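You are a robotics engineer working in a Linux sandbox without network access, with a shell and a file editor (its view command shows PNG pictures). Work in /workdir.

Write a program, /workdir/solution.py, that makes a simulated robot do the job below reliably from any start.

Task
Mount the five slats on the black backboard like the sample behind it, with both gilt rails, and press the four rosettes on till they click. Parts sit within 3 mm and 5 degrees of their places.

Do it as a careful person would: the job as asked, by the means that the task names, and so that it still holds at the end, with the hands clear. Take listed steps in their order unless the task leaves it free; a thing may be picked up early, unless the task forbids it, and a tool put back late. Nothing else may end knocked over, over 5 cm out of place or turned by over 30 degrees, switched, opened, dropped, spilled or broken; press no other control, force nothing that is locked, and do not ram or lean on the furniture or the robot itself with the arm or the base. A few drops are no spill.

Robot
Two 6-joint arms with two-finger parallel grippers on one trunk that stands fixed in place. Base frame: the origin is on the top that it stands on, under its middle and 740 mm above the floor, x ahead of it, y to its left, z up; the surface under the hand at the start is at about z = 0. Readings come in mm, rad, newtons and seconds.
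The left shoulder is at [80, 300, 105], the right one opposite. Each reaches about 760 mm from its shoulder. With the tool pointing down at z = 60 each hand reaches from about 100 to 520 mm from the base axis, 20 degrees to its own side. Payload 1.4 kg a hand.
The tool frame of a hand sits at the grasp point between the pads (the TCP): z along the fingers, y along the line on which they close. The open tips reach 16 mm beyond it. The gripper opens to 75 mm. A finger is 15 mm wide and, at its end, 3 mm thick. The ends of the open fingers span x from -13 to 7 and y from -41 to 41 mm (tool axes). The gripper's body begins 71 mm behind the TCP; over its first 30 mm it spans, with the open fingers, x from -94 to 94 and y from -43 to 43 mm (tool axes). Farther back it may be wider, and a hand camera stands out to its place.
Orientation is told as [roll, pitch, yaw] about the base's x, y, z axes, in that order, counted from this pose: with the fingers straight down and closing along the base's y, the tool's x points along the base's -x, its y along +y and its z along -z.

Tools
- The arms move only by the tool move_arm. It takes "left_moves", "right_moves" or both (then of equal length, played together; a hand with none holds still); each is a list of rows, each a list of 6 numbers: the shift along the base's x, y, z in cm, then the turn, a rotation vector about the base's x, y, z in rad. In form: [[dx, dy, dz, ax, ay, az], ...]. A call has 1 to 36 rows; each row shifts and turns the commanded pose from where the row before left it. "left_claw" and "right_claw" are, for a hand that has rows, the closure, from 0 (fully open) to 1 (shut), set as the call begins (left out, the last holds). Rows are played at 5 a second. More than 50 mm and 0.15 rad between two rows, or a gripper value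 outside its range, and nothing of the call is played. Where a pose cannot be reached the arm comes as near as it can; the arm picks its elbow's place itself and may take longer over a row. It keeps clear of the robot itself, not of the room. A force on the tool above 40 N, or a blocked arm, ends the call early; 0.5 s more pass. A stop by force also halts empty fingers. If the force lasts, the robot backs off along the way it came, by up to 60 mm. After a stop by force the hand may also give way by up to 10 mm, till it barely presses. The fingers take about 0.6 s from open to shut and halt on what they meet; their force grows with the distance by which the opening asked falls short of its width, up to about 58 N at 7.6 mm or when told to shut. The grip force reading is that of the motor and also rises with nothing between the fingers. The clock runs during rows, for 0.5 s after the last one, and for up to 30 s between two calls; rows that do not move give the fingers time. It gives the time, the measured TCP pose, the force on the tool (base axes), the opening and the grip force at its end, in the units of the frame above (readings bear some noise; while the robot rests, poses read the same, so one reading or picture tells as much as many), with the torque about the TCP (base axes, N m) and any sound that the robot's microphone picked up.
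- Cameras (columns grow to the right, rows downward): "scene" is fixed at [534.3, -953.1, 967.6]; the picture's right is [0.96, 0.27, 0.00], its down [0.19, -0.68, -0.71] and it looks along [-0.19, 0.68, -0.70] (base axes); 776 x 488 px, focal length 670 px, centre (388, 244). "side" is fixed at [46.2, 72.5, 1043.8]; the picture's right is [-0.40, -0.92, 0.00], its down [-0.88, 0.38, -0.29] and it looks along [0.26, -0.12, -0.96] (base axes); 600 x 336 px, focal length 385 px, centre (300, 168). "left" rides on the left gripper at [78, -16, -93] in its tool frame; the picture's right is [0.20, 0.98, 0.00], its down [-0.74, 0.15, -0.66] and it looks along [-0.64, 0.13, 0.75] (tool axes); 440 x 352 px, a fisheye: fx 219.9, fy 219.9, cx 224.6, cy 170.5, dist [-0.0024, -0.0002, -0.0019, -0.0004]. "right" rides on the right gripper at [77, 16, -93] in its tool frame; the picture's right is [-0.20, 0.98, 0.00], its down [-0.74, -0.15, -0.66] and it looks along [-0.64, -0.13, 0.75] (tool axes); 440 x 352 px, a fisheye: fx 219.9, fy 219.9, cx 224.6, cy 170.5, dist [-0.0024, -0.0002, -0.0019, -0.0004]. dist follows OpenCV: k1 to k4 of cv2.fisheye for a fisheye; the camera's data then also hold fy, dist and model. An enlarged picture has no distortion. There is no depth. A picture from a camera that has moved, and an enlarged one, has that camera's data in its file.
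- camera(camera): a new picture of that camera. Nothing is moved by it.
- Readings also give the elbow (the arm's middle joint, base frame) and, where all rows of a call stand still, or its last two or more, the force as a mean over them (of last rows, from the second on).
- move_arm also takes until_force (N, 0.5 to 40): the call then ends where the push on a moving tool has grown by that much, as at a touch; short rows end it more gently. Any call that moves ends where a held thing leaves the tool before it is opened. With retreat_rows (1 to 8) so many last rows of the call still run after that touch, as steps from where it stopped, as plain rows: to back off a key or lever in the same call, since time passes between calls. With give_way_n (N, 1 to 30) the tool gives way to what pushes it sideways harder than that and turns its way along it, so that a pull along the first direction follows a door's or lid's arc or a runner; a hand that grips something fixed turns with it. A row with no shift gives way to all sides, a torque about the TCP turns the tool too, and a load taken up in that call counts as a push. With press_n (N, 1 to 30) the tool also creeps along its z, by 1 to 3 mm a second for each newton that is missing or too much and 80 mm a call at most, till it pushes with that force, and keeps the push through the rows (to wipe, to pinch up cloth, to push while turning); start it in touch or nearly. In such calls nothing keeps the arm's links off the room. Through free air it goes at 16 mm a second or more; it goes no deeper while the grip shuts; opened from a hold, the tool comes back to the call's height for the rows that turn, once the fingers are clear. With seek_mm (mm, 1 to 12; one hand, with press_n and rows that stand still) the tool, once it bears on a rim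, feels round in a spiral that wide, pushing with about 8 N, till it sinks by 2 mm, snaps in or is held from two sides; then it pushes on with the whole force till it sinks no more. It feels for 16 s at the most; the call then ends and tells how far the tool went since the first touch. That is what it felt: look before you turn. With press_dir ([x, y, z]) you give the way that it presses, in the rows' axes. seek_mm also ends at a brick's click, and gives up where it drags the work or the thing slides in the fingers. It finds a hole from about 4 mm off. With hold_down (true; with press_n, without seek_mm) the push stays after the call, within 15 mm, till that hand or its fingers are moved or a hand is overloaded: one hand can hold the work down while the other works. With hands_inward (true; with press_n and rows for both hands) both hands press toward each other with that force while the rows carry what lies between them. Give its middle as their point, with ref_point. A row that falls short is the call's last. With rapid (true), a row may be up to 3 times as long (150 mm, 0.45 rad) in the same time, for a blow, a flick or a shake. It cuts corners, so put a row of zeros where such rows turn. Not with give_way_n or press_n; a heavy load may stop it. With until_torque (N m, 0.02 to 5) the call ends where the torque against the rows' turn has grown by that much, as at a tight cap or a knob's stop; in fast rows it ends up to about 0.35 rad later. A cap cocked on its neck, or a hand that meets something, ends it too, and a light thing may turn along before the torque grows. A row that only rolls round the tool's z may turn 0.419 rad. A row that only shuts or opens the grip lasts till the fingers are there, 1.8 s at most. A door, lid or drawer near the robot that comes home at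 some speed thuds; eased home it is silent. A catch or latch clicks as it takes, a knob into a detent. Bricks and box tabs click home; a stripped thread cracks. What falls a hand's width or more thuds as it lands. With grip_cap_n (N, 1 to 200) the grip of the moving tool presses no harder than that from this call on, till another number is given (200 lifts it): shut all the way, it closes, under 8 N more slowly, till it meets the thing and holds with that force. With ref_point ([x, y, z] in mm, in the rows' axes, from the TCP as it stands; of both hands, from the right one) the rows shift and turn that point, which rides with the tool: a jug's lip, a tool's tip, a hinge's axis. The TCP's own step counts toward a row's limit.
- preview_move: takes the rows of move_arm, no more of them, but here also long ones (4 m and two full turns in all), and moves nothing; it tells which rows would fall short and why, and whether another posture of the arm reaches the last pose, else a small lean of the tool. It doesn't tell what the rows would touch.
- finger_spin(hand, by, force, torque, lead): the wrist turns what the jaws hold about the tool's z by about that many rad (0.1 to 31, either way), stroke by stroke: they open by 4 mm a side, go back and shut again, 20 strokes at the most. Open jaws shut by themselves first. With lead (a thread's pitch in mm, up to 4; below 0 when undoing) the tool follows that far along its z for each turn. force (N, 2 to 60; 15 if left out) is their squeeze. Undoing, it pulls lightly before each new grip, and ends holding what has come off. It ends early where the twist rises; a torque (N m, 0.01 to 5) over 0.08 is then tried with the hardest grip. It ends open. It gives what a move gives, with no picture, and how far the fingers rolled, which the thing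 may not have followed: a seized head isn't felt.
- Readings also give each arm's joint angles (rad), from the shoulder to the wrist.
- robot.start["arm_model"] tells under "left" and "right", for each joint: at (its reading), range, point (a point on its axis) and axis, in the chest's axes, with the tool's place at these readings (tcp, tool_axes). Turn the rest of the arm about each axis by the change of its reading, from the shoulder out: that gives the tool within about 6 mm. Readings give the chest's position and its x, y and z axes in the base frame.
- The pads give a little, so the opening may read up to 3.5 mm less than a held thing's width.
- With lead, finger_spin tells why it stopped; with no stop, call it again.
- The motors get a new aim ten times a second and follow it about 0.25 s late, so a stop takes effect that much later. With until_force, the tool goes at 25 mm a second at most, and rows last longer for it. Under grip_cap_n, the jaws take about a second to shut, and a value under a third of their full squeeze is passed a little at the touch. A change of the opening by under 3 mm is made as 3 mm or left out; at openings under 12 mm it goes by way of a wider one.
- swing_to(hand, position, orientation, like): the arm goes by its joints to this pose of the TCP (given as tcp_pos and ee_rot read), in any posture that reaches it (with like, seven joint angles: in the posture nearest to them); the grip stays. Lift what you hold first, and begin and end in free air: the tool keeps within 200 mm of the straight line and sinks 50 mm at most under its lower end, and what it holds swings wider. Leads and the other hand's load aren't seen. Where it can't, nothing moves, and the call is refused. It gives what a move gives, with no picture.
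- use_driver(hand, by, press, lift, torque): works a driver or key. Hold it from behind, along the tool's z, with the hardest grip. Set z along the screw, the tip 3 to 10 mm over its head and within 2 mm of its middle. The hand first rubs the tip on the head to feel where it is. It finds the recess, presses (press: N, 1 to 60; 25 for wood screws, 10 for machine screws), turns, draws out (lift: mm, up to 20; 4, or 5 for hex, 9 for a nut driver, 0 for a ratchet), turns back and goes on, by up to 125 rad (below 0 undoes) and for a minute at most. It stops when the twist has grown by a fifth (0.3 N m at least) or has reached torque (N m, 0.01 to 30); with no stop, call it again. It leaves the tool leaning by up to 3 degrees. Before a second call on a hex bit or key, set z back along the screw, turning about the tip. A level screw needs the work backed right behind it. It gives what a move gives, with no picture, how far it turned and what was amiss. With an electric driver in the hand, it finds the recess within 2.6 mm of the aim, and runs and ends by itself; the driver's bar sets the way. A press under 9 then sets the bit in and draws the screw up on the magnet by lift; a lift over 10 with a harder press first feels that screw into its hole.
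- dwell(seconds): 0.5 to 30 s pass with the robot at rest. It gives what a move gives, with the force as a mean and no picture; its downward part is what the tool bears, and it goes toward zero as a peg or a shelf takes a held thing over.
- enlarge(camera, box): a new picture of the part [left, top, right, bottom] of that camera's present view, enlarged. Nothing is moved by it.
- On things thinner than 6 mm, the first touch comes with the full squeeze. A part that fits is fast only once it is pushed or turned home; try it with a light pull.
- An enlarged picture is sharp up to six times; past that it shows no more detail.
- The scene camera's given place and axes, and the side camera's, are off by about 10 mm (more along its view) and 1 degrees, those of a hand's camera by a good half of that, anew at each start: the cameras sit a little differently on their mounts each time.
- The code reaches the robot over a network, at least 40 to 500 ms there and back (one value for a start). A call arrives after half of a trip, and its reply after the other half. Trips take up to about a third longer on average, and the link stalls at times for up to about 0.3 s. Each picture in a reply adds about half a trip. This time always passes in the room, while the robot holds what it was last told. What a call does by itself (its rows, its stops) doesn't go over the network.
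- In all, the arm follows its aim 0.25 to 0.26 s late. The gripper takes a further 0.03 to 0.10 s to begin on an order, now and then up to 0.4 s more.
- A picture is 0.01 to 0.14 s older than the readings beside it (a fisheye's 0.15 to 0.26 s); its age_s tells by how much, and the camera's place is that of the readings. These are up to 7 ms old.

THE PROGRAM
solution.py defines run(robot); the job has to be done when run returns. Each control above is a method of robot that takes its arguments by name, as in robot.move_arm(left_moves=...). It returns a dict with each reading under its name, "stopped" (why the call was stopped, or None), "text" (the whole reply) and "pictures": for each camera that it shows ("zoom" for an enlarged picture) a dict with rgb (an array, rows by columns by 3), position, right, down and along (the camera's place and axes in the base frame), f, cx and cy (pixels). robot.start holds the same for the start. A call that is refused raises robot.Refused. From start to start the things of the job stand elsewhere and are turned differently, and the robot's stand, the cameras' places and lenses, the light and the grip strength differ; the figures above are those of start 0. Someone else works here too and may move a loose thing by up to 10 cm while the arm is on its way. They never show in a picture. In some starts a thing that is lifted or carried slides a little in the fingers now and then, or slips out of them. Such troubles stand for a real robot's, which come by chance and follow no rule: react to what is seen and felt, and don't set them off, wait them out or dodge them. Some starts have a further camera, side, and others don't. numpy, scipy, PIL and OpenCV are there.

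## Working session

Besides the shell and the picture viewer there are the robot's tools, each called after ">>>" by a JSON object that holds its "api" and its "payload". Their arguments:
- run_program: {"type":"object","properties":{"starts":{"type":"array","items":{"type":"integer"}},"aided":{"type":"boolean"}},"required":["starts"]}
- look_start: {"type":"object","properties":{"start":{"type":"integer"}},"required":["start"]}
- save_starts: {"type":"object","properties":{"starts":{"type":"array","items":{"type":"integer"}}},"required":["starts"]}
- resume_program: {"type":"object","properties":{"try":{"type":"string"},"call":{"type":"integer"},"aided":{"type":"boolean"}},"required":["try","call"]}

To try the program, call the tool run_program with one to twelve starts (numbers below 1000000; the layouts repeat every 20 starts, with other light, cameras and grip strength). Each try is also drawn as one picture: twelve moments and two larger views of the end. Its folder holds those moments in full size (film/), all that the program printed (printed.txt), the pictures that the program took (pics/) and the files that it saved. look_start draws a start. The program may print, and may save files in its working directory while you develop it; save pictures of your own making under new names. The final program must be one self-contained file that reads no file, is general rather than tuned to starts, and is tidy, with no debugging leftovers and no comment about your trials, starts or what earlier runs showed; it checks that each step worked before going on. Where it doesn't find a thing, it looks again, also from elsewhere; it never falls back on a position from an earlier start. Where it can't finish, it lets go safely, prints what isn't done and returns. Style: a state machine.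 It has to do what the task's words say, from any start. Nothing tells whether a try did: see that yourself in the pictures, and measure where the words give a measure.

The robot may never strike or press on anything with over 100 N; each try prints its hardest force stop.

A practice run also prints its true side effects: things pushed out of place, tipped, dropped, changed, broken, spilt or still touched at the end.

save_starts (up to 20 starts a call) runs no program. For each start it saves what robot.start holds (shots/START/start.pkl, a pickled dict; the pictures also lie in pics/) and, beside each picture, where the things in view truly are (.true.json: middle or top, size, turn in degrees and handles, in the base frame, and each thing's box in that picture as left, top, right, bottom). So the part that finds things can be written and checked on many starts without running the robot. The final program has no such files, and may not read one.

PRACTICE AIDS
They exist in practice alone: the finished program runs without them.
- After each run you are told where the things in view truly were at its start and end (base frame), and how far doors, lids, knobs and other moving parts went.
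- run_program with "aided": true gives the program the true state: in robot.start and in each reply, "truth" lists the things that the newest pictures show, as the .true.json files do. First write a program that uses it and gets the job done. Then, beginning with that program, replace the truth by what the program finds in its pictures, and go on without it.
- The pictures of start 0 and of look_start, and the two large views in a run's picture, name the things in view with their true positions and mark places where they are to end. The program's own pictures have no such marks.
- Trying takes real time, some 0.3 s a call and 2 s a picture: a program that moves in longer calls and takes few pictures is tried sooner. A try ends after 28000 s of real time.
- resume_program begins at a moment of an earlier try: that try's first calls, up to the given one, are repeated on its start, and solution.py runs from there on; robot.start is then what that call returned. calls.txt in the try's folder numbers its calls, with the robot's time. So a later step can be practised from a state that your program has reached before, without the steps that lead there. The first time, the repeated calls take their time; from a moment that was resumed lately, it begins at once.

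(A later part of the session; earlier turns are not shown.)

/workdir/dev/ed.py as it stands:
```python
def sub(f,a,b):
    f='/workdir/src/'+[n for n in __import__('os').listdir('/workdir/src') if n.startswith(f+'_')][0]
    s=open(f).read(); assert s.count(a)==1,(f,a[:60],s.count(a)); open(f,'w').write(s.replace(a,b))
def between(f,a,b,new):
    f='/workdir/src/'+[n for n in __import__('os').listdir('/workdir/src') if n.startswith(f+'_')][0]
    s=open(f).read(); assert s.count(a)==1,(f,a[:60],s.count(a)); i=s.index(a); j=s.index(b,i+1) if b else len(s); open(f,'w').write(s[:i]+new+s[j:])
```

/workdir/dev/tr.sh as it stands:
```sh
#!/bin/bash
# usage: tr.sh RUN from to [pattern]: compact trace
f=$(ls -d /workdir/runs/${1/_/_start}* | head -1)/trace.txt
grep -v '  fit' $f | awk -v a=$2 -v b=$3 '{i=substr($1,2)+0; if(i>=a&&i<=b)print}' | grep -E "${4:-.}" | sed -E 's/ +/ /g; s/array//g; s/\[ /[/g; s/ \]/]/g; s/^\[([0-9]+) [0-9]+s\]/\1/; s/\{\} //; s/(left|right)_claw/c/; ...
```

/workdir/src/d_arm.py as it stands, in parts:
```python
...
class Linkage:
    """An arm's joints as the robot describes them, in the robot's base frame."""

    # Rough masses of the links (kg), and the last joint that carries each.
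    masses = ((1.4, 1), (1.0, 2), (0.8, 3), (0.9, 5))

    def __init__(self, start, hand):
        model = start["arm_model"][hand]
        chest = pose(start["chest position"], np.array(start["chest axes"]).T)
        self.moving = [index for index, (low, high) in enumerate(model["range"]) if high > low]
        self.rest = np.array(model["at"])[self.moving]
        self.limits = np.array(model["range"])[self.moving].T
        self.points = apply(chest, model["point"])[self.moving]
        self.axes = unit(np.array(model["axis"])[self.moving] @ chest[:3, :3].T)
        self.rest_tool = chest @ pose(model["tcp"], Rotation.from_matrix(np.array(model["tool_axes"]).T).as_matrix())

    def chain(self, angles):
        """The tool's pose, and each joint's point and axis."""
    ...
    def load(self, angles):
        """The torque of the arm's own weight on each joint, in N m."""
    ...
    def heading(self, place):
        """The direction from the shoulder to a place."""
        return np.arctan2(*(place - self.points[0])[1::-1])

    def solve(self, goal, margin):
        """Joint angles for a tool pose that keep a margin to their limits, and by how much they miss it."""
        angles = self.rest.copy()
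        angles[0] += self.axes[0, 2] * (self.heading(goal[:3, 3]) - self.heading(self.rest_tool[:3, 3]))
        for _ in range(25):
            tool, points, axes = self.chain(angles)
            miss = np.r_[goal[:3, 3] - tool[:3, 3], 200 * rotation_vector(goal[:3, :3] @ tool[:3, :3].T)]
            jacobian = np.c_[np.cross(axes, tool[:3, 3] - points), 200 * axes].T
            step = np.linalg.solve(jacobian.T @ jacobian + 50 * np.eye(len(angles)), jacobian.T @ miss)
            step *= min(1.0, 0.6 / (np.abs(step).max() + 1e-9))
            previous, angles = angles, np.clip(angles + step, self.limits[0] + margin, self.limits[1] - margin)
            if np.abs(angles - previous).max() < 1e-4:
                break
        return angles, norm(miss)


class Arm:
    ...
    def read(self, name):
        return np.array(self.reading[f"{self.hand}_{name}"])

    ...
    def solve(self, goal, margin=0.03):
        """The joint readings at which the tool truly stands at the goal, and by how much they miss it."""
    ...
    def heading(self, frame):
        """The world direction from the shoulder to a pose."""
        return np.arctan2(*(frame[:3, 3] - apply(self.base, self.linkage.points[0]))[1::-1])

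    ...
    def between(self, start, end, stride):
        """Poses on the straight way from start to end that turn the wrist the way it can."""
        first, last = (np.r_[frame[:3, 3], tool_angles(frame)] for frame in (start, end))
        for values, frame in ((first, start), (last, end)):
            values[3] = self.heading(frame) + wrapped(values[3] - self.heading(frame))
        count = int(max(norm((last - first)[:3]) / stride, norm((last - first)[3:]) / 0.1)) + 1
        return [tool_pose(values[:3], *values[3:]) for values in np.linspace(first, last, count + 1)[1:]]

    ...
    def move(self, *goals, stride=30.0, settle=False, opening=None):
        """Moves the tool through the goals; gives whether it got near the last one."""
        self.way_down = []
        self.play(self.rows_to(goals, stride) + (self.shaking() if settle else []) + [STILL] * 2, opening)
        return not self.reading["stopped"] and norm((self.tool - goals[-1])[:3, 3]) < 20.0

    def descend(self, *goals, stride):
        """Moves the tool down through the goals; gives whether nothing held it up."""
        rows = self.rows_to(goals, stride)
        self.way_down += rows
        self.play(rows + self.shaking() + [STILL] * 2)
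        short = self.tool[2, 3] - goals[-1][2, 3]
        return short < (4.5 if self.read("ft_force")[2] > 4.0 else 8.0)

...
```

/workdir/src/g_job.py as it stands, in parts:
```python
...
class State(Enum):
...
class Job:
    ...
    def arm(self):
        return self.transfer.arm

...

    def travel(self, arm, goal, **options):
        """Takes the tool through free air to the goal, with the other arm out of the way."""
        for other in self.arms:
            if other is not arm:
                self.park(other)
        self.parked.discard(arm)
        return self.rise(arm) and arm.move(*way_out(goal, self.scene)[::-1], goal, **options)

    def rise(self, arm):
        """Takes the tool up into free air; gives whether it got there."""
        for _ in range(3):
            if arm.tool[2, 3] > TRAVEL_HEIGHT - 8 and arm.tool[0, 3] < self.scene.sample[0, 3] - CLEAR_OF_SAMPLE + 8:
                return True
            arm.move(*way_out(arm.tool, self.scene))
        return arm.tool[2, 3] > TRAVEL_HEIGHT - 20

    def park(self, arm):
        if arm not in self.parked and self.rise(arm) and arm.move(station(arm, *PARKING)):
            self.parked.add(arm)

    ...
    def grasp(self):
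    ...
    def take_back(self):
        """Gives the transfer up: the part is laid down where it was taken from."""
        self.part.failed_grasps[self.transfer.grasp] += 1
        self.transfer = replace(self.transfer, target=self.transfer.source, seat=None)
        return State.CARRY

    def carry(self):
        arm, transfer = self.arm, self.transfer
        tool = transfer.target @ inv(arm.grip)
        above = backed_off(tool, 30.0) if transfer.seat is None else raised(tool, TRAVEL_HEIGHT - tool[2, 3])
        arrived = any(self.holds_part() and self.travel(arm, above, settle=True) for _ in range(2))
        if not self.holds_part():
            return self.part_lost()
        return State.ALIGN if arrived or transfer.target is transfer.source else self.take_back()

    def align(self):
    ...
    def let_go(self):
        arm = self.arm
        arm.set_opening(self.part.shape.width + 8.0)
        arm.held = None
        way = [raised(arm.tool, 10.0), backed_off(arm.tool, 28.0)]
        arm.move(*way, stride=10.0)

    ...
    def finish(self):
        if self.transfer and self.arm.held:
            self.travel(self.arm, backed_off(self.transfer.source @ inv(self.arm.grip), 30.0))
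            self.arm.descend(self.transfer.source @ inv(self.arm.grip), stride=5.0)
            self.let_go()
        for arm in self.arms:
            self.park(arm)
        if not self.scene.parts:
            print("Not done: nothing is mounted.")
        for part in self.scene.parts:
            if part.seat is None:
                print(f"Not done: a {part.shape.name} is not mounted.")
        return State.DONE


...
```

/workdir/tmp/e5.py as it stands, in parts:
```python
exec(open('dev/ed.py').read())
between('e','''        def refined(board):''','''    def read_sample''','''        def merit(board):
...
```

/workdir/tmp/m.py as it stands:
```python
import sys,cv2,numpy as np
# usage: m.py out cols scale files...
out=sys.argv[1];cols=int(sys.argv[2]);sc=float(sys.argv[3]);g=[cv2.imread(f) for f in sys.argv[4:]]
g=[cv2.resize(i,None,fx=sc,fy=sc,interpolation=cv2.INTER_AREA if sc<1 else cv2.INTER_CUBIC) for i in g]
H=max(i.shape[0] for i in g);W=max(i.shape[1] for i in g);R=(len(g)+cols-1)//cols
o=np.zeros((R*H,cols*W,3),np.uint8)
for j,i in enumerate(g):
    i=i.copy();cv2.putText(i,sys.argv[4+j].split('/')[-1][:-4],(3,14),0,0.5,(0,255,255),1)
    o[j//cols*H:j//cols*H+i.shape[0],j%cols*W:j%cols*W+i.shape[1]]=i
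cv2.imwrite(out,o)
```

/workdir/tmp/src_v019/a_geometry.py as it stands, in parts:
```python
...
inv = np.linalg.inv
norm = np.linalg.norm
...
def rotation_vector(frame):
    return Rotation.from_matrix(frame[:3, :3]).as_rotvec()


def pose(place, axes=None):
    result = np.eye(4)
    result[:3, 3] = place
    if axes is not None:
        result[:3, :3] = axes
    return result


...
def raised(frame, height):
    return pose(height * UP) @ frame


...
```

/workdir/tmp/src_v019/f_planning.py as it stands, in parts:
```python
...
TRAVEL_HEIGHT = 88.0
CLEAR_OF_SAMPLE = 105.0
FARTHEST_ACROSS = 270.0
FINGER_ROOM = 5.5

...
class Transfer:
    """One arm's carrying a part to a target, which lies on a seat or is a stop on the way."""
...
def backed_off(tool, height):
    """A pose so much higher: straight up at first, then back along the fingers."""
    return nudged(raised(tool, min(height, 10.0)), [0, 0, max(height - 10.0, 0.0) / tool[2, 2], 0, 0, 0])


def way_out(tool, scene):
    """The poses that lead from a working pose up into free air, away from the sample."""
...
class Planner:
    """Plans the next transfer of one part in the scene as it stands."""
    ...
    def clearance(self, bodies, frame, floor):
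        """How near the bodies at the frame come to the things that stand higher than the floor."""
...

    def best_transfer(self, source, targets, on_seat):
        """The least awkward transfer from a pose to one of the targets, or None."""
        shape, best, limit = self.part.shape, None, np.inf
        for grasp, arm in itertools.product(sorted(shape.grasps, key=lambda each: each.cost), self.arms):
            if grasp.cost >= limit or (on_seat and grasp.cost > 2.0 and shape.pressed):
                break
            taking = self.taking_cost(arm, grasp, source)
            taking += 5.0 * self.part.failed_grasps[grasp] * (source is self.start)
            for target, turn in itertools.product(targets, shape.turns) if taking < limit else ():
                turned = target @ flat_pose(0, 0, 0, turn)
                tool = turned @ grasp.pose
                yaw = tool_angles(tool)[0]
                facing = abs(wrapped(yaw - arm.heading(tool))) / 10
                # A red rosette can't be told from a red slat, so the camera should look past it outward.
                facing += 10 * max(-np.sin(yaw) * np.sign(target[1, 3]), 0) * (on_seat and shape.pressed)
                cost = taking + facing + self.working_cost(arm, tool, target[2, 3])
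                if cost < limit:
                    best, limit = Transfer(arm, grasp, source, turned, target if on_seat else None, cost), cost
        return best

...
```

```bash
cd /workdir && W=200 dev/tr.sh 021_254 425 530 | grep -v register | cut -c1-200 | head -120
```

```text
425 mv l 36 [590.9, 242.9, 57.4] w 22.2 F None 
426 mv l 5 [589.7, 242.3, 53.8] w 22.2 F [3.6, -0.3, 0.7] 
426 ALIGN rosette
428 measure rosette [295.8 257.3 29.6 -0.7 -0.6 12.8] d [-2.2 -0.2 3.1 -1.3 -2.0 12.9] sup [58, 83, 71]
428 misses [-12.1 6.7 18.6]
429 mv l 21 [603.8, 236.6, 41.0] w 22.2 F None stopped in row 5 (left hand): the force on the tool passed its limit at 40 N (the readings are from after the stop); the commanded pose is now the measur
431 measure rosette [310.8 252.5 16. -1.9 -0.7 11.6] d [0.3 -0.1 -0.5 -1.0 1.1 11.5] sup [52, 81, 71]
431 misses [2.8 1.9 5.0]
432 mv l 20 [597.6, 236.8, 38.3] w 22.2 F None stopped in row 4 (left hand): the force on the tool passed its limit at 48 N (the readings are from after the stop); the commanded pose is now the measur
434 measure rosette [303.8 252.6 14.7 -0.6 -0.6 11.4] d [-0.0 -0.0 0.4 -0.7 -1.0 11.] sup [58, 79, 69, 62, 80, 77]
434 misses [-4.1 2.0 3.8]
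435 mv l 20 [589.7, 238.3, 27.2] w 22.2 F None stopped in row 3 (left hand): the force on the tool passed its limit at 40 N (the readings are from after the stop); the commanded pose is now the measur
437 measure rosette [295.7 254.5 3.8 0.0 0.9 11.7] d [0.2 0.0 -0.1 -0.2 -0.5 11.2] sup [60, 80, 72]
437 misses [-12.2 3.9 -7.1]
438 mv l 20 [590.4, 236.7, 23.6] w 22.2 F None stopped in row 2 (left hand): the force on the tool passed its limit at 40 N (the readings are from after the stop); the commanded pose is now the measur
440 measure rosette [295.6 252.4 1.2 0.4 0.6 11.2] d [-0.0 0.0 0.1 -0.0 -0.3 11.2] sup [63, 81, 70]
440 misses [-12.3 1.8 -9.7]
441 mv l 21 [589.3, 237.2, 31.5] w 22.2 F None stopped in row 3 (left hand): the force on the tool passed its limit at 40 N (the readings are from after the stop); the commanded pose is now the measur
443 measure rosette [295. 253.9 8.8 0.1 0.6 11.5] d [-0.1 -0.0 0.1 -0.4 0.2 11.5] sup [56, 80, 76]
443 misses [-13. 3.3 -2.0]
444 mv l 20 [587.2, 236.6, 26.9] w 22.2 F None stopped in row 2 (left hand): the force on the tool passed its limit at 40 N (the readings are from after the stop); the commanded pose is now the measur
444 LOWER rosette
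445 mv l 25 [588.3, 237.0, 31.3] w 22.2 F None stopped in row 5 (left hand): the force on the tool passed its limit at 40 N (the readings are from after the stop); the commanded pose is now the measur
445 RELEASE rosette
446 mv l 3 {'c': 0.5} [587.1, 236.5, 27.1] w 32.2 F [7.7, -0.5, 1.7] 
447 mv l 6 [590.5, 236.0, 38.1] w 32.2 F None stopped in row 5 (left hand): the force on the tool passed its limit at 40 N (the readings are from after the stop); the commanded pose is now the measure
449 measure rosette None d None sup [17, 16, 16, 39, 35, 39, 52, 48, 49]
449 SEARCH rosette
450 find rosette [314.7 255.9 0. 0. 0. 0.] likeness=72
450 CHOOSE rosette
450 plan rosette ('left', 'pick', ([309.0, 254.4 , 18.6]), ([15., 20., 0.]), 'to', ([47.5, -148. , 44. , 0. , 0. , -75.]), ([-60., 20., -0.]), True, 2.0)
450 APPROACH rosette
451 mv l 10 [588.3, 236.3, 31.2] w 32.2 F None stopped in row 3 (left hand): the force on the tool passed its limit at 40 N (the readings are from after the stop); the commanded pose is now the measur
452 mv l 10 [435.6, 234.3, 84.9] w 32.2 F [6.4, -0.7, 1.2] 
453 mv l 31 {'c': 0.5} [604.9, 237.4, 68.6] w 35.2 F [2.1, -0.0, 0.8] 
455 measure rosette None d None sup [0, 7, 0, 11, 11, 10]
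455 SEARCH rosette
456 find rosette [279.1 257.0 0. 0. 0. 0.] likeness=100
456 CHOOSE rosette
456 plan rosette ('left', 'pick', ([274.1, 254.1, 18.6]), ([30., 20., 0.]), 'to', ([47.5, -148. , 44. , 0. , 0. , -90.]), ([-60., 20., -0.]), True, 2.0)
456 APPROACH rosette
457 mv l 10 [439.2, 234.8, 96.3] w 35.2 F [3.8, -0.6, 1.5] 
458 mv l 29 {'c': 0.5} [565.1, 235.7, 53.0] w 35.2 F [2.4, -0.3, 0.2] 
460 measure rosette [277.4 257.3 1.1 0.0 0.0 -16.2] d [-1.7 0.3 1.1 0.0 0.0 -16.2] sup [93, 94, 94]
460 note rosette loose
460 GRASP rosette
461 mv l 24 [571.5, 239.4, 27.6] w 35.2 F [-0.5, -0.2, -0.0] 
463 measure rosette [276.8 258.3 0.1 0.1 -0.0 12.6] d [-0.6 0.9 -1.0 0.0 -0.0 12.6] sup [72, 87, 81]
464 mv l 3 {'c': 1.0} [571.5, 239.3, 27.7] w 22.2 F [1.4, -0.3, 0.5] 
464 CARRY rosette
465 mv l 9 [438.5, 236.1, 92.2] w 22.2 F [3.8, -0.7, 1.0] 
466 mv l 36 [331.8, -173.7, 97.4] w 22.2 F None 
467 mv l 2 [331.8, -173.7, 97.4] w 22.2 F [0.1, 0.2, -0.1] 
467 ALIGN rosette
469 measure rosette [47.6 -149.1 68.1 0.0 -1.9 -78.3] d [0.0 0.5 -0.1 0.1 -1.2 11.5] sup [63, 81, 74]
469 misses [0.1 -1.1 10.1]
470 mv l 20 [331.9, -173.5, 89.2] w 22.2 F [-1.1, 1.8, -0.2] 
472 measure rosette [48.0 -148.1 60.0 0.4 -2.2 -78.1] d [0.1 -0.0 0.0 0.2 -1.3 11.7] sup [63, 81, 77]
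472 misses [0.5 -0.1 2.0]
472 LOWER rosette
473 mv l 5 {'press_n': 12, 'press_dir': [0, 0, -1], 'seek_mm': 4} [331.0, -172.8, 84.6] w 22.2 F [-3.3, 5.8, -0.7] left hand out of reach, approached as far as the arm can: row 4, 5 (row 4: joint 3 at
475 measure rosette [47.4 -146.9 55.0 0.6 -3.3 -78.1] d [0.0 0.0 0.1 0.2 -1.3 11.8] sup [62, 80, 76]
475 misses [-0.0 1.0 11.0]
476 mv l 2 [331.0, -172.9, 84.6] w 22.2 F [-3.0, 5.8, -0.4] 
476 CARRY rosette
477 mv l 5 [331.0, -172.2, 85.5] w 22.2 F [1.7, -2.7, 1.2] 
478 mv l 5 [330.7, -169.8, 97.1] w 22.2 F [-2.8, 4.8, -1.6] 
479 mv l 23 [320.7, -156.5, 84.1] w 22.2 F [0.9, -2.1, 0.4] 
480 mv l 5 [320.2, -156.2, 97.8] w 22.2 F [-3.7, 6.6, -2.1] 
481 mv l 23 [321.4, -154.4, 81.7] w 22.2 F [1.2, -2.0, 0.9] 
481 CARRY rosette
482 mv l 5 [320.9, -154.8, 95.3] w 22.2 F [-3.0, 6.3, -2.3] 
483 mv l 36 [564.3, 238.4, 51.2] w 22.2 F None 
484 mv l 6 [566.1, 238.3, 54.3] w 22.2 F [4.0, -0.3, 0.6] 
484 ALIGN rosette
486 measure rosette [271.9 256.6 28.4 -0.4 0.3 11.8] d [0.3 0.1 -0.3 -0.4 -0.1 11.8] sup [69, 80, 78]
486 misses [-4.4 -1.1 17.3]
487 mv l 21 [569.3, 239.4, 35.9] w 22.2 F [5.4, -0.7, 1.1] 
489 measure rosette [274.1 258.1 9.6 0.8 -0.6 12.1] d [-0.1 0.0 0.2 0.5 -0.7 12.1] sup [66, 81, 76]
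489 misses [-2.2 0.2 -1.4]
489 LOWER rosette
490 mv l 23 [572.6, 240.2, 26.8] w 22.2 F [-1.3, 0.4, -0.8] 
490 RELEASE rosette
491 mv l 3 {'c': 0.5} [574.8, 239.8, 31.0] w 32.2 F [-3.9, 0.7, -0.9] 
492 mv l 6 [568.9, 238.5, 52.1] w 32.2 F [1.4, 0.0, -1.1] 
494 measure rosette [278.2 255.8 1.6 0.1 0.1 -15.4] d [1.4 -2.5 1.4 0.0 0.0 -15.4] sup [67, 95, 95]
494 note rosette loose
494 CHOOSE rosette
494 plan rosette ('left', 'pick', ([274.9, 256.6, 20.7]), ([-15.0, 9.8, 0.1]), 'to', ([47.5, 148. , 44. , 0. , 0. , 15.]), ([-0., 10., 0.]), True, 1.9)
494 APPROACH rosette
495 mv l 9 [439.3, 236.2, 98.2] w 32.2 F [4.0, -0.3, 1.7] 
496 mv l 34 {'c': 0.5} [567.7, 240.6, 51.8] w 35.2 F [3.6, -0.4, 1.0] 
498 measure rosette [284.1 255.6 3.0 0.1 0.0 13.7] d [5.8 -0.1 1.4 0. 0.0 13.7] sup [95, 95, 94]
498 note rosette loose
498 GRASP rosette
499 mv l 24 [578.4, 240.2, 25.0] w 35.2 F [3.8, -0.7, 0.5] 
501 measure rosette [286.0 255.2 4.0 0.2 0.0 13.5] d [1.9 -0.4 0.9 0.0 0.0 13.5] sup [52, 86, 85]
502 mv l 20 [585.5, 239.5, 28.5] w 35.2 F None stopped in row 5 (left hand): the force on the tool passed its limit at 41 N (the readings are from after the stop); the commanded pose is now the measur
504 measure rosette [292.1 253.5 7.4 0.1 0.1 -16.1] d [6.0 -1.6 3.3 0.0 0. -16.1] sup [23, 18, 17, 63, 75, 85]
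505 mv l 3 {'c': 1.0} [587.8, 240.6, 28.6] w 22.8 F [6.8, -0.7, 0.9] 
505 CARRY rosette
506 mv l 10 [432.7, 241.6, 95.5] w 22.8 F [5.7, -0.3, 1.7] 
507 mv l 27 [346.0, 121.3, 94.6] w 22.8 F [0.4, -0.0, -0.3] 
507 ALIGN rosette
509 measure rosette [50.1 146.6 71.0 -1.1 -3. 27.6] d [-4.4 1.5 -0.8 -0.1 -0.4 12.6] sup [34, 95, 86]
509 misses [0.9 -2.1 14.4]
510 mv l 20 [347.0, 123.8, 80.3] w 22.8 F [0.1, -0.1, -0.4] 
512 measure rosette [48.9 149.4 57.4 0.9 0.6 27.6] d [-0.3 0.0 0.3 0.7 0.4 12.8] sup [67, 92, 90]
512 misses [-0.2 0.0 2.1]
512 LOWER rosette
513 mv l 5 {'press_n': 12, 'press_dir': [0, 0, -1], 'seek_mm': 4} [345.2, 124.0, 66.4] w 22.8 F [0.6, -0.4, 6.5] stopped in row 5 (left hand): it sank and bears again, or is held from two sides; the c
513 RELEASE rosette
514 mv l 3 {'c': 0.5} [345.5, 124.2, 66.4] w 31.8 F [-0.7, 0.1, -0.1] 
515 mv l 6 [341.7, 123.7, 89.9] w 31.8 F [-0.1, 0.7, -1.5] 
517 measure rosette [46.5 148.2 45.3 -0.0 0.0 27.5] d [-0.8 0.5 1.3 -0.0 0.0 12.5] sup [78, 96, 96]
517 note rosette SEATED
517 CHOOSE rosette
517 plan rosette ('left', 'pick', ([334.7, 218.6, 16.4]), ([-75., 44., 0.]), 'to', ([110., 235., 0., 0., 0., 60.]), ([-15., 44., 0.]), False, 4.4)
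517 APPROACH rosette
518 mv l 36 {'c': 0.5} [627.3, 221.2, 76.1] w 34.8 F None left hand out of reach, approached as far as the arm can: row 26 (row 26: the arm can't take that pose from this posture; short by 6.0 mm and 
```

```bash
cd /workdir && python - <<'P'
import pickle,numpy as np
np.set_printoptions(precision=3,suppress=True,linewidth=200)
L=pickle.load(open('runs/021_start254/log.pkl','rb'))
for i in list(range(429,448))+list(range(458,465))+list(range(487,507))+list(range(517,526)):
    n,k,r=L[i]
    if n=='move_arm' and 'left_moves' in k:
        print(i,(np.sum(k['left_moves'],axis=0)*[10,10,10,1,1,1])[:3].round(1),r['left_tcp_pos'],r['left_ee_rot'],np.delete(r['left_joint angles'],2)[1:4],r['left_ft_force'],bool(r['stopped']))
print(L[502][2]['text'][-500:])
P
python tmp/m.py tmp/o.png 2 0.45 runs/021_start254/ov/{386,434,463,498,501,504}_*.jpg 2>&1 | tail -1; ls runs/021_start254/ov/{386,434,463,498,501,504}_*.jpg | tr '\n' ' '
```

```text
429 [ 11.7  -7.1 -19.3] [603.8, 236.6, 41.0] [-0.068, -0.368, 0.037] [1.091 0.508 1.171] [-3.8, 0.6, -3.7] True
432 [-2.6 -2.7 -5.5] [597.6, 236.8, 38.3] [-0.037, -0.34, 0.036] [1.1   0.494 1.206] [5.9, -0.8, 2.3] True
435 [ 3.  -2.1 -4.7] [589.7, 238.3, 27.2] [-0.024, -0.3, 0.033] [1.105 0.525 1.211] [-11.4, 1.4, -2.1] True
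438 [ 8.6 -3.7  6.4] [590.4, 236.7, 23.6] [-0.016, -0.298, 0.023] [1.112 0.522 1.21 ] [-4.0, 1.5, -1.5] True
441 [ 6.2 -1.   7.8] [589.3, 237.2, 31.5] [-0.015, -0.302, 0.023] [1.105 0.506 1.229] [-4.8, 0.9, 0.1] True
444 [ 8.2 -2.8  0.8] [587.2, 236.6, 26.9] [-0.014, -0.295, 0.021] [1.093 0.546 1.208] [6.5, -0.6, -0.1] True
445 [13.4 -2.4 -5.9] [588.3, 237.0, 31.3] [-0.014, -0.3, 0.021] [1.098 0.52  1.223] [-0.4, -0.1, 1.2] True
446 [0. 0. 0.] [587.1, 236.5, 27.1] [-0.012, -0.29, 0.019] [1.112 0.51  1.232] [9.7, -0.9, 2.7] False
447 [-5.2  0.1 27.3] [590.5, 236.0, 38.1] [-0.016, -0.318, 0.023] [1.096 0.497 1.232] [0.3, 0.9, 2.1] True
458 [127.4   0.4 -41.5] [565.1, 235.7, 53.0] [-0.061, -0.417, 0.566] [0.77  1.051 0.958] [1.1, -0.5, -0.1] False
461 [  6.7   3.6 -27.1] [571.5, 239.4, 27.6] [-0.063, -0.41, 0.563] [0.808 1.086 0.887] [-1.6, 0.5, 0.3] False
464 [0. 0. 0.] [571.5, 239.3, 27.7] [-0.063, -0.41, 0.563] [0.808 1.086 0.887] [1.6, -0.3, 0.6] False
487 [  4.7   0.8 -17.3] [569.3, 239.4, 35.9] [-0.039, -0.34, 0.555] [0.887 0.899 1.065] [2.9, -0.9, -0.2] False
490 [  2.5   0.1 -10.6] [572.6, 240.2, 26.8] [-0.047, -0.33, 0.557] [0.909 0.894 1.049] [-1.0, 0.3, -0.6] False
491 [0. 0. 0.] [574.8, 239.8, 31.0] [-0.05, -0.335, 0.558] [0.913 0.874 1.059] [-2.3, 0.5, -0.1] False
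492 [-4.8 -2.6 27.9] [568.9, 238.5, 52.1] [-0.044, -0.327, 0.553] [0.902 0.806 1.148] [0.0, -0.5, -1.0] False
495 [-130.3   -1.5   40.4] [439.3, 236.2, 98.2] [-0.051, -0.321, 0.553] [0.304 1.571 0.99 ] [3.0, -0.7, 1.9] False
496 [129.7   4.8 -44.6] [567.7, 240.6, 51.8] [0.002, -0.262, -0.237] [1.019 0.586 1.278] [2.4, 0.0, 0.8] False
499 [ 11.   -0.8 -26.4] [578.4, 240.2, 25.0] [0.009, -0.258, -0.242] [1.087 0.56  1.236] [3.1, -0.2, 0.3] False
502 [ 1.8 -1.2  0.5] [585.5, 239.5, 28.5] [0.014, -0.284, -0.241] [1.105 0.513 1.239] [-0.6, -0.2, -0.7] True
505 [0. 0. 0.] [587.8, 240.6, 28.6] [0.016, -0.292, -0.241] [1.108 0.51  1.232] [7.1, -0.6, 0.6] False
506 [-149.7   -1.1   63.5] [432.7, 241.6, 95.5] [0.005, -0.267, -0.232] [0.326 1.548 1.   ] [5.1, -1.5, 1.8] False
518 [280.9  96.8 -36.2] [627.3, 221.2, 76.1] [0.153, -0.81, -1.401] [1.136 0.377 1.257] [-6.0, 0.3, -0.2] False
519 [0.9 0.9 0.7] [628.6, 221.6, 72.6] [0.141, -0.887, -1.402] [1.1   0.49  1.175] [-1.7, 0.0, -3.0] True
520 [-193.7   -0.4   23.5] [438.6, 222.9, 106.9] [0.15, -0.869, -1.403] [0.169 1.838 0.771] [6.5, 1.5, 0.7] False
521 [179.7  -5.  -49.5] [623.2, 217.4, 70.7] [0.18, -0.822, -1.168] [0.787 1.087 0.663] [0.1, 0.0, 0.0] False
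524 [-187.8   -1.    29.3] [434.5, 216.2, 95.1] [0.152, -0.819, -1.15] [0.04  2.042 0.466] [1.4, 1.2, 0.4] False
525 [194.8  -4.7 -41.6] [623.9, 212.0, 42.2] [0.064, -0.799, -1.331] [1.143 0.487 1.18 ] [3.5, 1.0, -0.4] False
t_width: 32.2
right_grip_force: 0.0
right_joint angles: [-0.41, 0.148, 0.0, 1.738, 1.264, 1.56, -0.264]
right_elbow: [113.8, -324.0, 366.2]
left joints allow a turn about the tool's z of: [1.92, -2.269]
chest position: [-0.1, -0.1, 105.0]
chest axes: [[1.0, 0.0, 0.0], [0.0, 1.0, 0.0], [0.0, 0.0, 1.0]]
stops so far: 10, the hardest at 48 N
stopped in row 5 (left hand): the force on the tool passed its limit at 41 N (the readings are from after the stop); the commanded pose is now the measured one
runs/021_start254/ov/386_282.jpg runs/021_start254/ov/386_283.jpg runs/021_start254/ov/386_284.jpg runs/021_start254/ov/434_336.jpg runs/021_start254/ov/434_337.jpg runs/021_start254/ov/434_338.jpg runs/021_start254/ov/434_339.jpg runs/021_start254/ov/434_340.jpg runs/021_start254/ov/434_341.jpg runs/021_start254/ov/434_342.jpg runs/021_start254/ov/463_374.jpg runs/021_start254/ov/463_375.jpg runs/021_start254/ov/463_376.jpg runs/021_start254/ov/498_401.jpg runs/021_start254/ov/498_402.jpg runs/021_start254/ov/498_403.jpg runs/021_start254/ov/501_404.jpg runs/021_start254/ov/501_405.jpg runs/021_start254/ov/501_406.jpg runs/021_start254/ov/504_407.jpg runs/021_start254/ov/504_408.jpg runs/021_start254/ov/504_409.jpg runs/021_start254/ov/504_410.jpg runs/021_start254/ov/504_411.jpg runs/021_start254/ov/504_412.jpg 
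```

```bash
cd /workdir && cp -r src tmp/src_v021 && python - <<'P'
exec(open('dev/ed.py').read())
sub('d','''    masses = ((1.4, 1), (1.0, 2), (0.8, 3), (0.9, 5))
''','''    masses = ((1.4, 1), (1.0, 2), (0.8, 3), (0.9, 5))
    # Nearer to full stretch, the joints' friction reads as a large force on the tool.
    elbow, straightest_elbow = 2, 0.62
''')
sub('d','''        self.limits = np.array(model["range"])[self.moving].T
''','''        self.limits = np.array(model["range"])[self.moving].T
        self.limits[0, self.elbow] = self.straightest_elbow
''')
between('d','''        angles = self.rest.copy()
''','''        return angles, norm(miss)''','''        angles, low, high = self.rest.copy(), self.limits[0] + margin, self.limits[1] - margin
        angles[0] += self.axes[0, 2] * (self.heading(goal[:3, 3]) - self.heading(self.rest_tool[:3, 3]))
        for _ in range(25):
            tool, points, axes = self.chain(angles)
            miss = np.r_[goal[:3, 3] - tool[:3, 3], 200 * rotation_vector(goal[:3, :3] @ tool[:3, :3].T)]
            jacobian = np.c_[np.cross(axes, tool[:3, 3] - points), 200 * axes].T
            jacobian *= np.where(miss @ jacobian > 0, angles < high, angles > low)
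            step = np.linalg.solve(jacobian.T @ jacobian + 50 * np.eye(len(angles)), miss @ jacobian)
            step *= min(1.0, 0.6 / (np.abs(step).max() + 1e-9))
            previous, angles = angles, np.clip(angles + step, low, high)
            if np.abs(angles - previous).max() < 1e-4:
                break
''')
sub('f','''FARTHEST_ACROSS = 270.0
''','''TURNING_LINE = -15.0
FARTHEST_ACROSS = 270.0
''')
sub('f','''    def best_transfer(self''','''    def carrying_way(self, arm, grip, start, end):
        """The poses by which the held part clears the tall things on its way between two tool poses:
        none, or two that draw it back from the sample while it turns. None if there is no such way."""
        ends = [way_out(tool, self.scene)[-1] for tool in (start, end)]
        drawn_back = [pose([TURNING_LINE, *tool[1:3, 3]], tool[:3, :3]) for tool in ends]
        for way in ([], drawn_back):
            corners = [ends[0], *way, ends[1]]
            steps = [step for leg in zip(corners, corners[1:]) for step in arm.between(*leg, 20.0)]
            if (all(self.clearance([self.part.shape.solid], step @ grip, TRAVEL_HEIGHT - 20) > 10 for step in steps)
                    and all(arm.solve(step)[1] < 4.0 for step in way)):
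                return way
        return None

    def best_transfer(self''')
sub('f','''                if cost < limit:
                    best, limit = Transfer(''','''                if cost < limit and self.carrying_way(arm, inv(grasp.pose), source @ grasp.pose, tool) is not None:
                    best, limit = Transfer(''')
sub('g','''    def travel(self, arm, goal, **options):
        """Takes the tool through free air to the goal, with the other arm out of the way."""
        for other in self.arms:
            if other is not arm:
                self.park(other)
        self.parked.discard(arm)
        return self.rise(arm) and arm.move(*way_out(goal, self.scene)[::-1], goal, **options)
''','''    def travel(self, arm, goal, **options):
        """Takes the tool through free air to the goal, with the other arm out of the way."""
        for other in self.arms:
            if other is not arm:
                self.park(other)
        self.parked.discard(arm)
        if not self.rise(arm):
            return False
        way = arm.held and Planner(self.arms, self.scene, arm.held).carrying_way(arm, arm.grip, arm.tool, goal)
        return arm.move(*way or [], *way_out(goal, self.scene)[::-1], goal, **options)
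''')
P
grep -n "return angles, norm" -B3 -A2 src/d_arm.py; cat tmp/plan.py; cat dev/off.py
```

```text
66-            previous, angles = angles, np.clip(angles + step, low, high)
67-            if np.abs(angles - previous).max() < 1e-4:
68-                break
69:        return angles, norm(miss)
70-
71-
exec(open('dev/off.py').read())
import json
def layout(s):
    T={}
    for f in glob.glob(f'shots/{s}/pics/*.true.json'):
        for t in json.load(open(f))['things']: T[(t['name'],tuple(t['centre']))]=t
    return list(T.values())
def make(s,stand=243):
    st=pickle.load(open(f'shots/{s}/start.pkl','rb'));job=Job(types.SimpleNamespace(start=st));T=layout(s)
    g=lambda n:[t['centre'] for t in T if n in t['name']]
    y=(g('blue slat')[0][1]+g('purple slat')[0][1])/2
    b=([t for t in T if 'backboard' in t['name']]+[dict(centre=[279 if min(c[0] for c in g('rail'))<460 else 329,min([-62,-12,37,88],key=lambda v:abs(v-y-4))],yaw=-90)])[0]
    W=flat_pose(*b['centre'][:2],0,np.radians(b['yaw']+90))@pose([-33.5,0,0])
    for a in job.arms: a.base=inv(W)
    job.scene.sample=pose([stand,0,0])
    rng=np.random.default_rng(s);order=list(rng.permutation(list(Slat.lengths)))
    def fr(t,dx=0): return inv(W)@flat_pose(*t['centre'][:2],0,np.radians(t['yaw']+90))@pose([dx,0,0])
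    slats=[]
    for c,seat in zip(order,Backboard.slat_seats()):
        t=[t for t in T if c+' slat' in t['name']][0];slats.append(Part(Slat(c),[seat],fr(t,72.5-Slat.lengths[c]/2)))
    job.scene.parts=sorted(slats,key=lambda p:-abs(p.seats[0][1,3]))+[Part(Rail(),Backboard.rail_seats(),fr(t)@flat_pose(0,0,0,np.pi/2)) for t in T if 'rail' in t['name']]+[Part(Rosette(),Backboard.rosette_seats(),fr(t)) for t in T if 'rosette' in t['name']]
    return job,b,[t['name'] for t in T]
if __name__=='__main__':
  for s in map(int,sys.argv[1:]):
    job,b,names=make(s);out=[];t0=time.time()
    for p in job.scene.parts:
        for k in range(4):
            t=Planner(job.arms,job.scene,p).next_transfer()
            if t is None: out.append(f'{p.shape.name[:4]} NONE at {P(p.pose)[:2].round()}');p.pose=None;break
            a=np.degrees(tool_angles(p.pose@t.grasp.pose))
            out.append(f'{p.shape.name[:4]}{"" if t.seat is not None else "~"} {t.arm.hand[0]}{t.cost:.0f}'+(f'[{p.pose[0,3]:.0f},{p.pose[1,3]:.0f} y{a[0]:.0f} l{a[1]:.0f}]' if t.cost>8 else ''))
            p.pose=t.target
            if t.seat is not None: p.seat=t.seat;break
    print(s,b['centre'][:2],b['yaw'],'; '.join(out),f'{time.time()-t0:.0f}s',flush=True)
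# offline helpers: rebuild views from a run's log
import pickle,glob,types,sys,time
for f in sorted(glob.glob('/workdir/src/[a-g]_*.py')): exec(open(f).read())
np.set_printoptions(precision=2,suppress=True,linewidth=220)
def rundir(run): return sorted(glob.glob('/workdir/runs/'+run.replace('_','_start')+'*'))[0]
class Replay:
    def __init__(s,run):
        s.dir=rundir(run);s.L=pickle.load(open(s.dir+'/log.pkl','rb'));s.start=pickle.load(open(s.dir+'/start.pkl','rb'));s.i=0
    def camera(s,camera): return s.L[s.i][2]
    def enlarge(s,camera,box): s.i+=1;return s.L[s.i][2]
    def job(s,i=10**9):
        job=Job(s);fs=[f for f in sorted(glob.glob(s.dir+'/job_*.pkl'),key=lambda f:int(f.split('_')[-2])) if int(f.split('_')[-2])<=i]
        if fs:
            d=pickle.load(open(fs[-1],'rb'))
            for a,v in zip(job.arms,d['arms']): vars(a).update(v)
            job.scene.sample=d['sample']
            job.scene.parts=[Part(Slat(n.split()[0]) if 'slat' in n else Rail() if 'rail' in n else Rosette(),*rest) for n,*rest in d['parts']]
        return job
    def view(s,job,i):
        h=s.L[i][1]['camera'];a=job.arms[h=='right'];s.i=i
        a.reading=[r for n,k,r in s.L[:i] if h+'_tcp_pos' in r][-1]
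        return View(a,job.scene)
def P(M): return None if M is None else np.r_[M[:3,3],np.degrees(Rotation.from_matrix(M[:3,:3]).as_euler('xyz'))]
def draw(p,pts,sc=2,gain=1.2):
    im=cv2.resize(np.clip(p.rgb*gain,0,255).astype('u1'),None,fx=sc,fy=sc,interpolation=cv2.INTER_CUBIC)
    for u in p.project(pts):
        if np.abs(u).max()<3000: cv2.circle(im,tuple(np.round(((u+.5)*sc-.5)*8).astype(int)),7,(0,255,255),-1,cv2.LINE_AA,3)
    return im
```

```bash
cd /workdir && python - <<'P'
exec(open('dev/ed.py').read())
between('f','''    def carrying_way(self''','''    def best_transfer(self''','''    def carrying_way(self, arm, grip, start, end):
        """The poses on the way between two tool poses, and whether the held part clears the tall things
        on it. Where the straight way won't do, the part is drawn back from the sample while it turns."""
        ends = [way_out(tool, self.scene)[-1] for tool in (start, end)]
        for way in ([], [pose([TURNING_LINE, *tool[1:3, 3]], tool[:3, :3]) for tool in ends]):
            corners = [ends[0], *way, ends[1]]
            steps = [step for leg in zip(corners, corners[1:]) for step in arm.between(*leg, 20.0)]
            if (all(self.clearance([self.part.shape.solid], step @ grip, TRAVEL_HEIGHT - 20) > 10 for step in steps)
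                    and all(arm.solve(step)[1] < 4.0 for step in way)):
                return way, True
        return way, False

''')
sub('f','''self.carrying_way(arm, inv(grasp.pose), source @ grasp.pose, tool) is not None:''','''self.carrying_way(arm, inv(grasp.pose), source @ grasp.pose, tool)[1]:''')
sub('g','''        way = arm.held and Planner(self.arms, self.scene, arm.held).carrying_way(arm, arm.grip, arm.tool, goal)
        return arm.move(*way or [], *way_out(goal, self.scene)[::-1], goal, **options)
''','''        way = []
        if arm.held:
            way, _ = Planner(self.arms, self.scene, arm.held).carrying_way(arm, arm.grip, arm.tool, goal)
        return arm.move(*way, *way_out(goal, self.scene)[::-1], goal, **options)
''')
sub('g','''        return State.ALIGN if arrived or transfer.target is transfer.source else self.take_back()
''','''        if arrived:
            return State.ALIGN
        return State.FINISH if transfer.target is transfer.source else self.take_back()
''')
sub('g','''            self.travel(self.arm, backed_off(self.transfer.source @ inv(self.arm.grip), 30.0))
            self.arm.descend(self.transfer.source @ inv(self.arm.grip), stride=5.0)
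            self.let_go()
''','''            arm, source = self.arm, self.transfer.source
            self.travel(arm, raised(source @ inv(arm.grip), 30.0))
            arm.descend(raised(arm.tool, (source - arm.tool @ arm.grip)[2, 3]), stride=3.0)
            self.let_go()
''')
P
(timeout 560 python tmp/plan.py 0 1 2 3 4 5 6 7 8 9 > tmp/p1.txt 2>&1 &  timeout 560 python tmp/plan.py 10 11 12 13 14 15 16 17 18 19 > tmp/p2.txt 2>&1; wait); cat tmp/p1.txt tmp/p2.txt | sed -E 's/(red |blue|purp|gree|oran) /s/g; s/(red |blue|purp|gree|oran)~ /s~/g; s/gilt/g/g; s/rose/r/g; s/; / /g' | cut -c1-260
```

```text
0 [329, -12] -90 sr5 sl3 sl3 sr3 sl7 g l1 g r0 r l0 r l2 r~ r4 r r0 r r7 30s
1 [279, 37] -90 sl2 sl2 sr5 sr3 sl3 g l0 g r1 r~ l10[308,193 y-86 l44] r l0 r l0 r~ r4 r r0 r r2 27s
2 [279, 37] -90 sr5 sl8 sl3 sr3 sl3 g l1 g r0 r~ l23[348,193 y-67 l44] r l0 r l1 r~ r4 r r0 r r3 29s
3 [329, -12] -90 sl2 sr2 sr5 s~l0 sr3 sl4 g l1 g r0 r~ l4 r l0 r l2 r r2 r r7 33s
4 [329.0, -62.0] -90.0 sr2 s~l2 sr2 sl4 sr14[-69,209 y-4 l20] sr3 g l0 g r0 r~ l4 r l0 r~ l3 r l0 r r4 r~ r11[318,-199 y61 l44] r r0 40s
5 [329, -12] -90 sl2 sr6 sl3 sr3 sl4 g l1 g r0 r~ l4 r l0 r l2 r~ r3 r r0 r~ r6 r l6 58s
6 [329.0, -62.0] -90.0 sr6 s~l1 sr2 sl4 sl6 sr3 g l0 g r1 r l2 r l2 r~ r4 r r0 r r0 30s
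7 [329, 88] -90 sl4 sl2 s~r1 sl3 sl3 sl3 g l5 g r1 r l8 r~ l27[362,201 y-37 l44] r l0 r~ r4 r r0 r~ r5 r l2 57s
8 [329.0, -62.0] -90.0 sl2 s~l1 sr2 sr3 sr3 sl5 g l1 g r0 r~ l11[294,194 y-74 l44] r l0 r l5 r r0 r r5 19s
9 [329, 88] -90 sl2 sl8 sl3 sr6 sr6 g l1 g r2 r~ l4 r l0 r l2 r~ r4 r r0 r~ r5 r l2 52s
10 [329, 88] -90 sl2 sr2 sl6 sl3 sl3 g l1 g r1 r l0 r l2 r~ r19[336,-199 y53 l44] r r0 r~ r5 r l2 28s
11 [329, -12] -90 sl2 sr2 sl3 s~l0 sr3 sr3 g l0 g r1 r l2 r l2 r r7 r~ r4 r l6 49s
12 [329, 88] -90 sl7 sr4 sl7 sl3 sl3 g l0 g r3 r~ l4 r l0 r l0 r~ r3 r r0 r r2 32s
13 [329, 88] -90 s~r1 sl2 sl8 sl8 sl4 sl3 g l1 g r1 r~ l12[336,206 y-52 l44] r l0 r l0 r~ r3 r r0 r r2 32s
14 [329, -12] -90 sl2 sr2 sr5 sl5 sl4 g l0 g r0 r~ l3 r l0 r~ l23[344,198 y-63 l44] r l0 r~ r4 r r0 r r2 37s
15 [329, 88] -90 s~r0 sl2 sl2 s~r1 sl3 sl3 s~l0 sr6 g l0 g r2 r l2 r l5 r~ r10[270,-193 y88 l44] r~ l4 r l0 r~ r5 r l2 70s
16 [279, 37] -90 s~r0 sl2 sr2 sl3 sl14[-56,300 y-1 l-10] sl3 g l0 g r0 r l5 r~ l4 r l0 r r2 r r0 23s
17 [279.0, -62.0] -90.0 sl2 s~l5 sr2 sr3 sr12[-75,204 y2 l10] sr3 g l0 g r0 r~ r10[232,141 y3 l37] r r0 r l0 r~ r4 r r0 r r6 46s
18 [329, 88] -90 s~r1 sl2 sl2 sl6 sl3 sl4 g l0 g r1 r~ l4 r l0 r l6 r r0 r~ r5 r l2 49s
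19 [329, -12] -90 sr3 sl3 sl3 sl5 sr3 g l0 g r3 r~ l4 r l0 r l0 r r0 r r2 21s
```

```bash
cd /workdir && grep -c "straightest_elbow" src/d_arm.py && grep -c carrying_way src/f_planning.py src/g_job.py && dev/build.sh "" && ls runs | tail -3
```

```text
2
src/f_planning.py:2
src/g_job.py:1
1804 solution.py
021_start298
021_start319
021_start337
```

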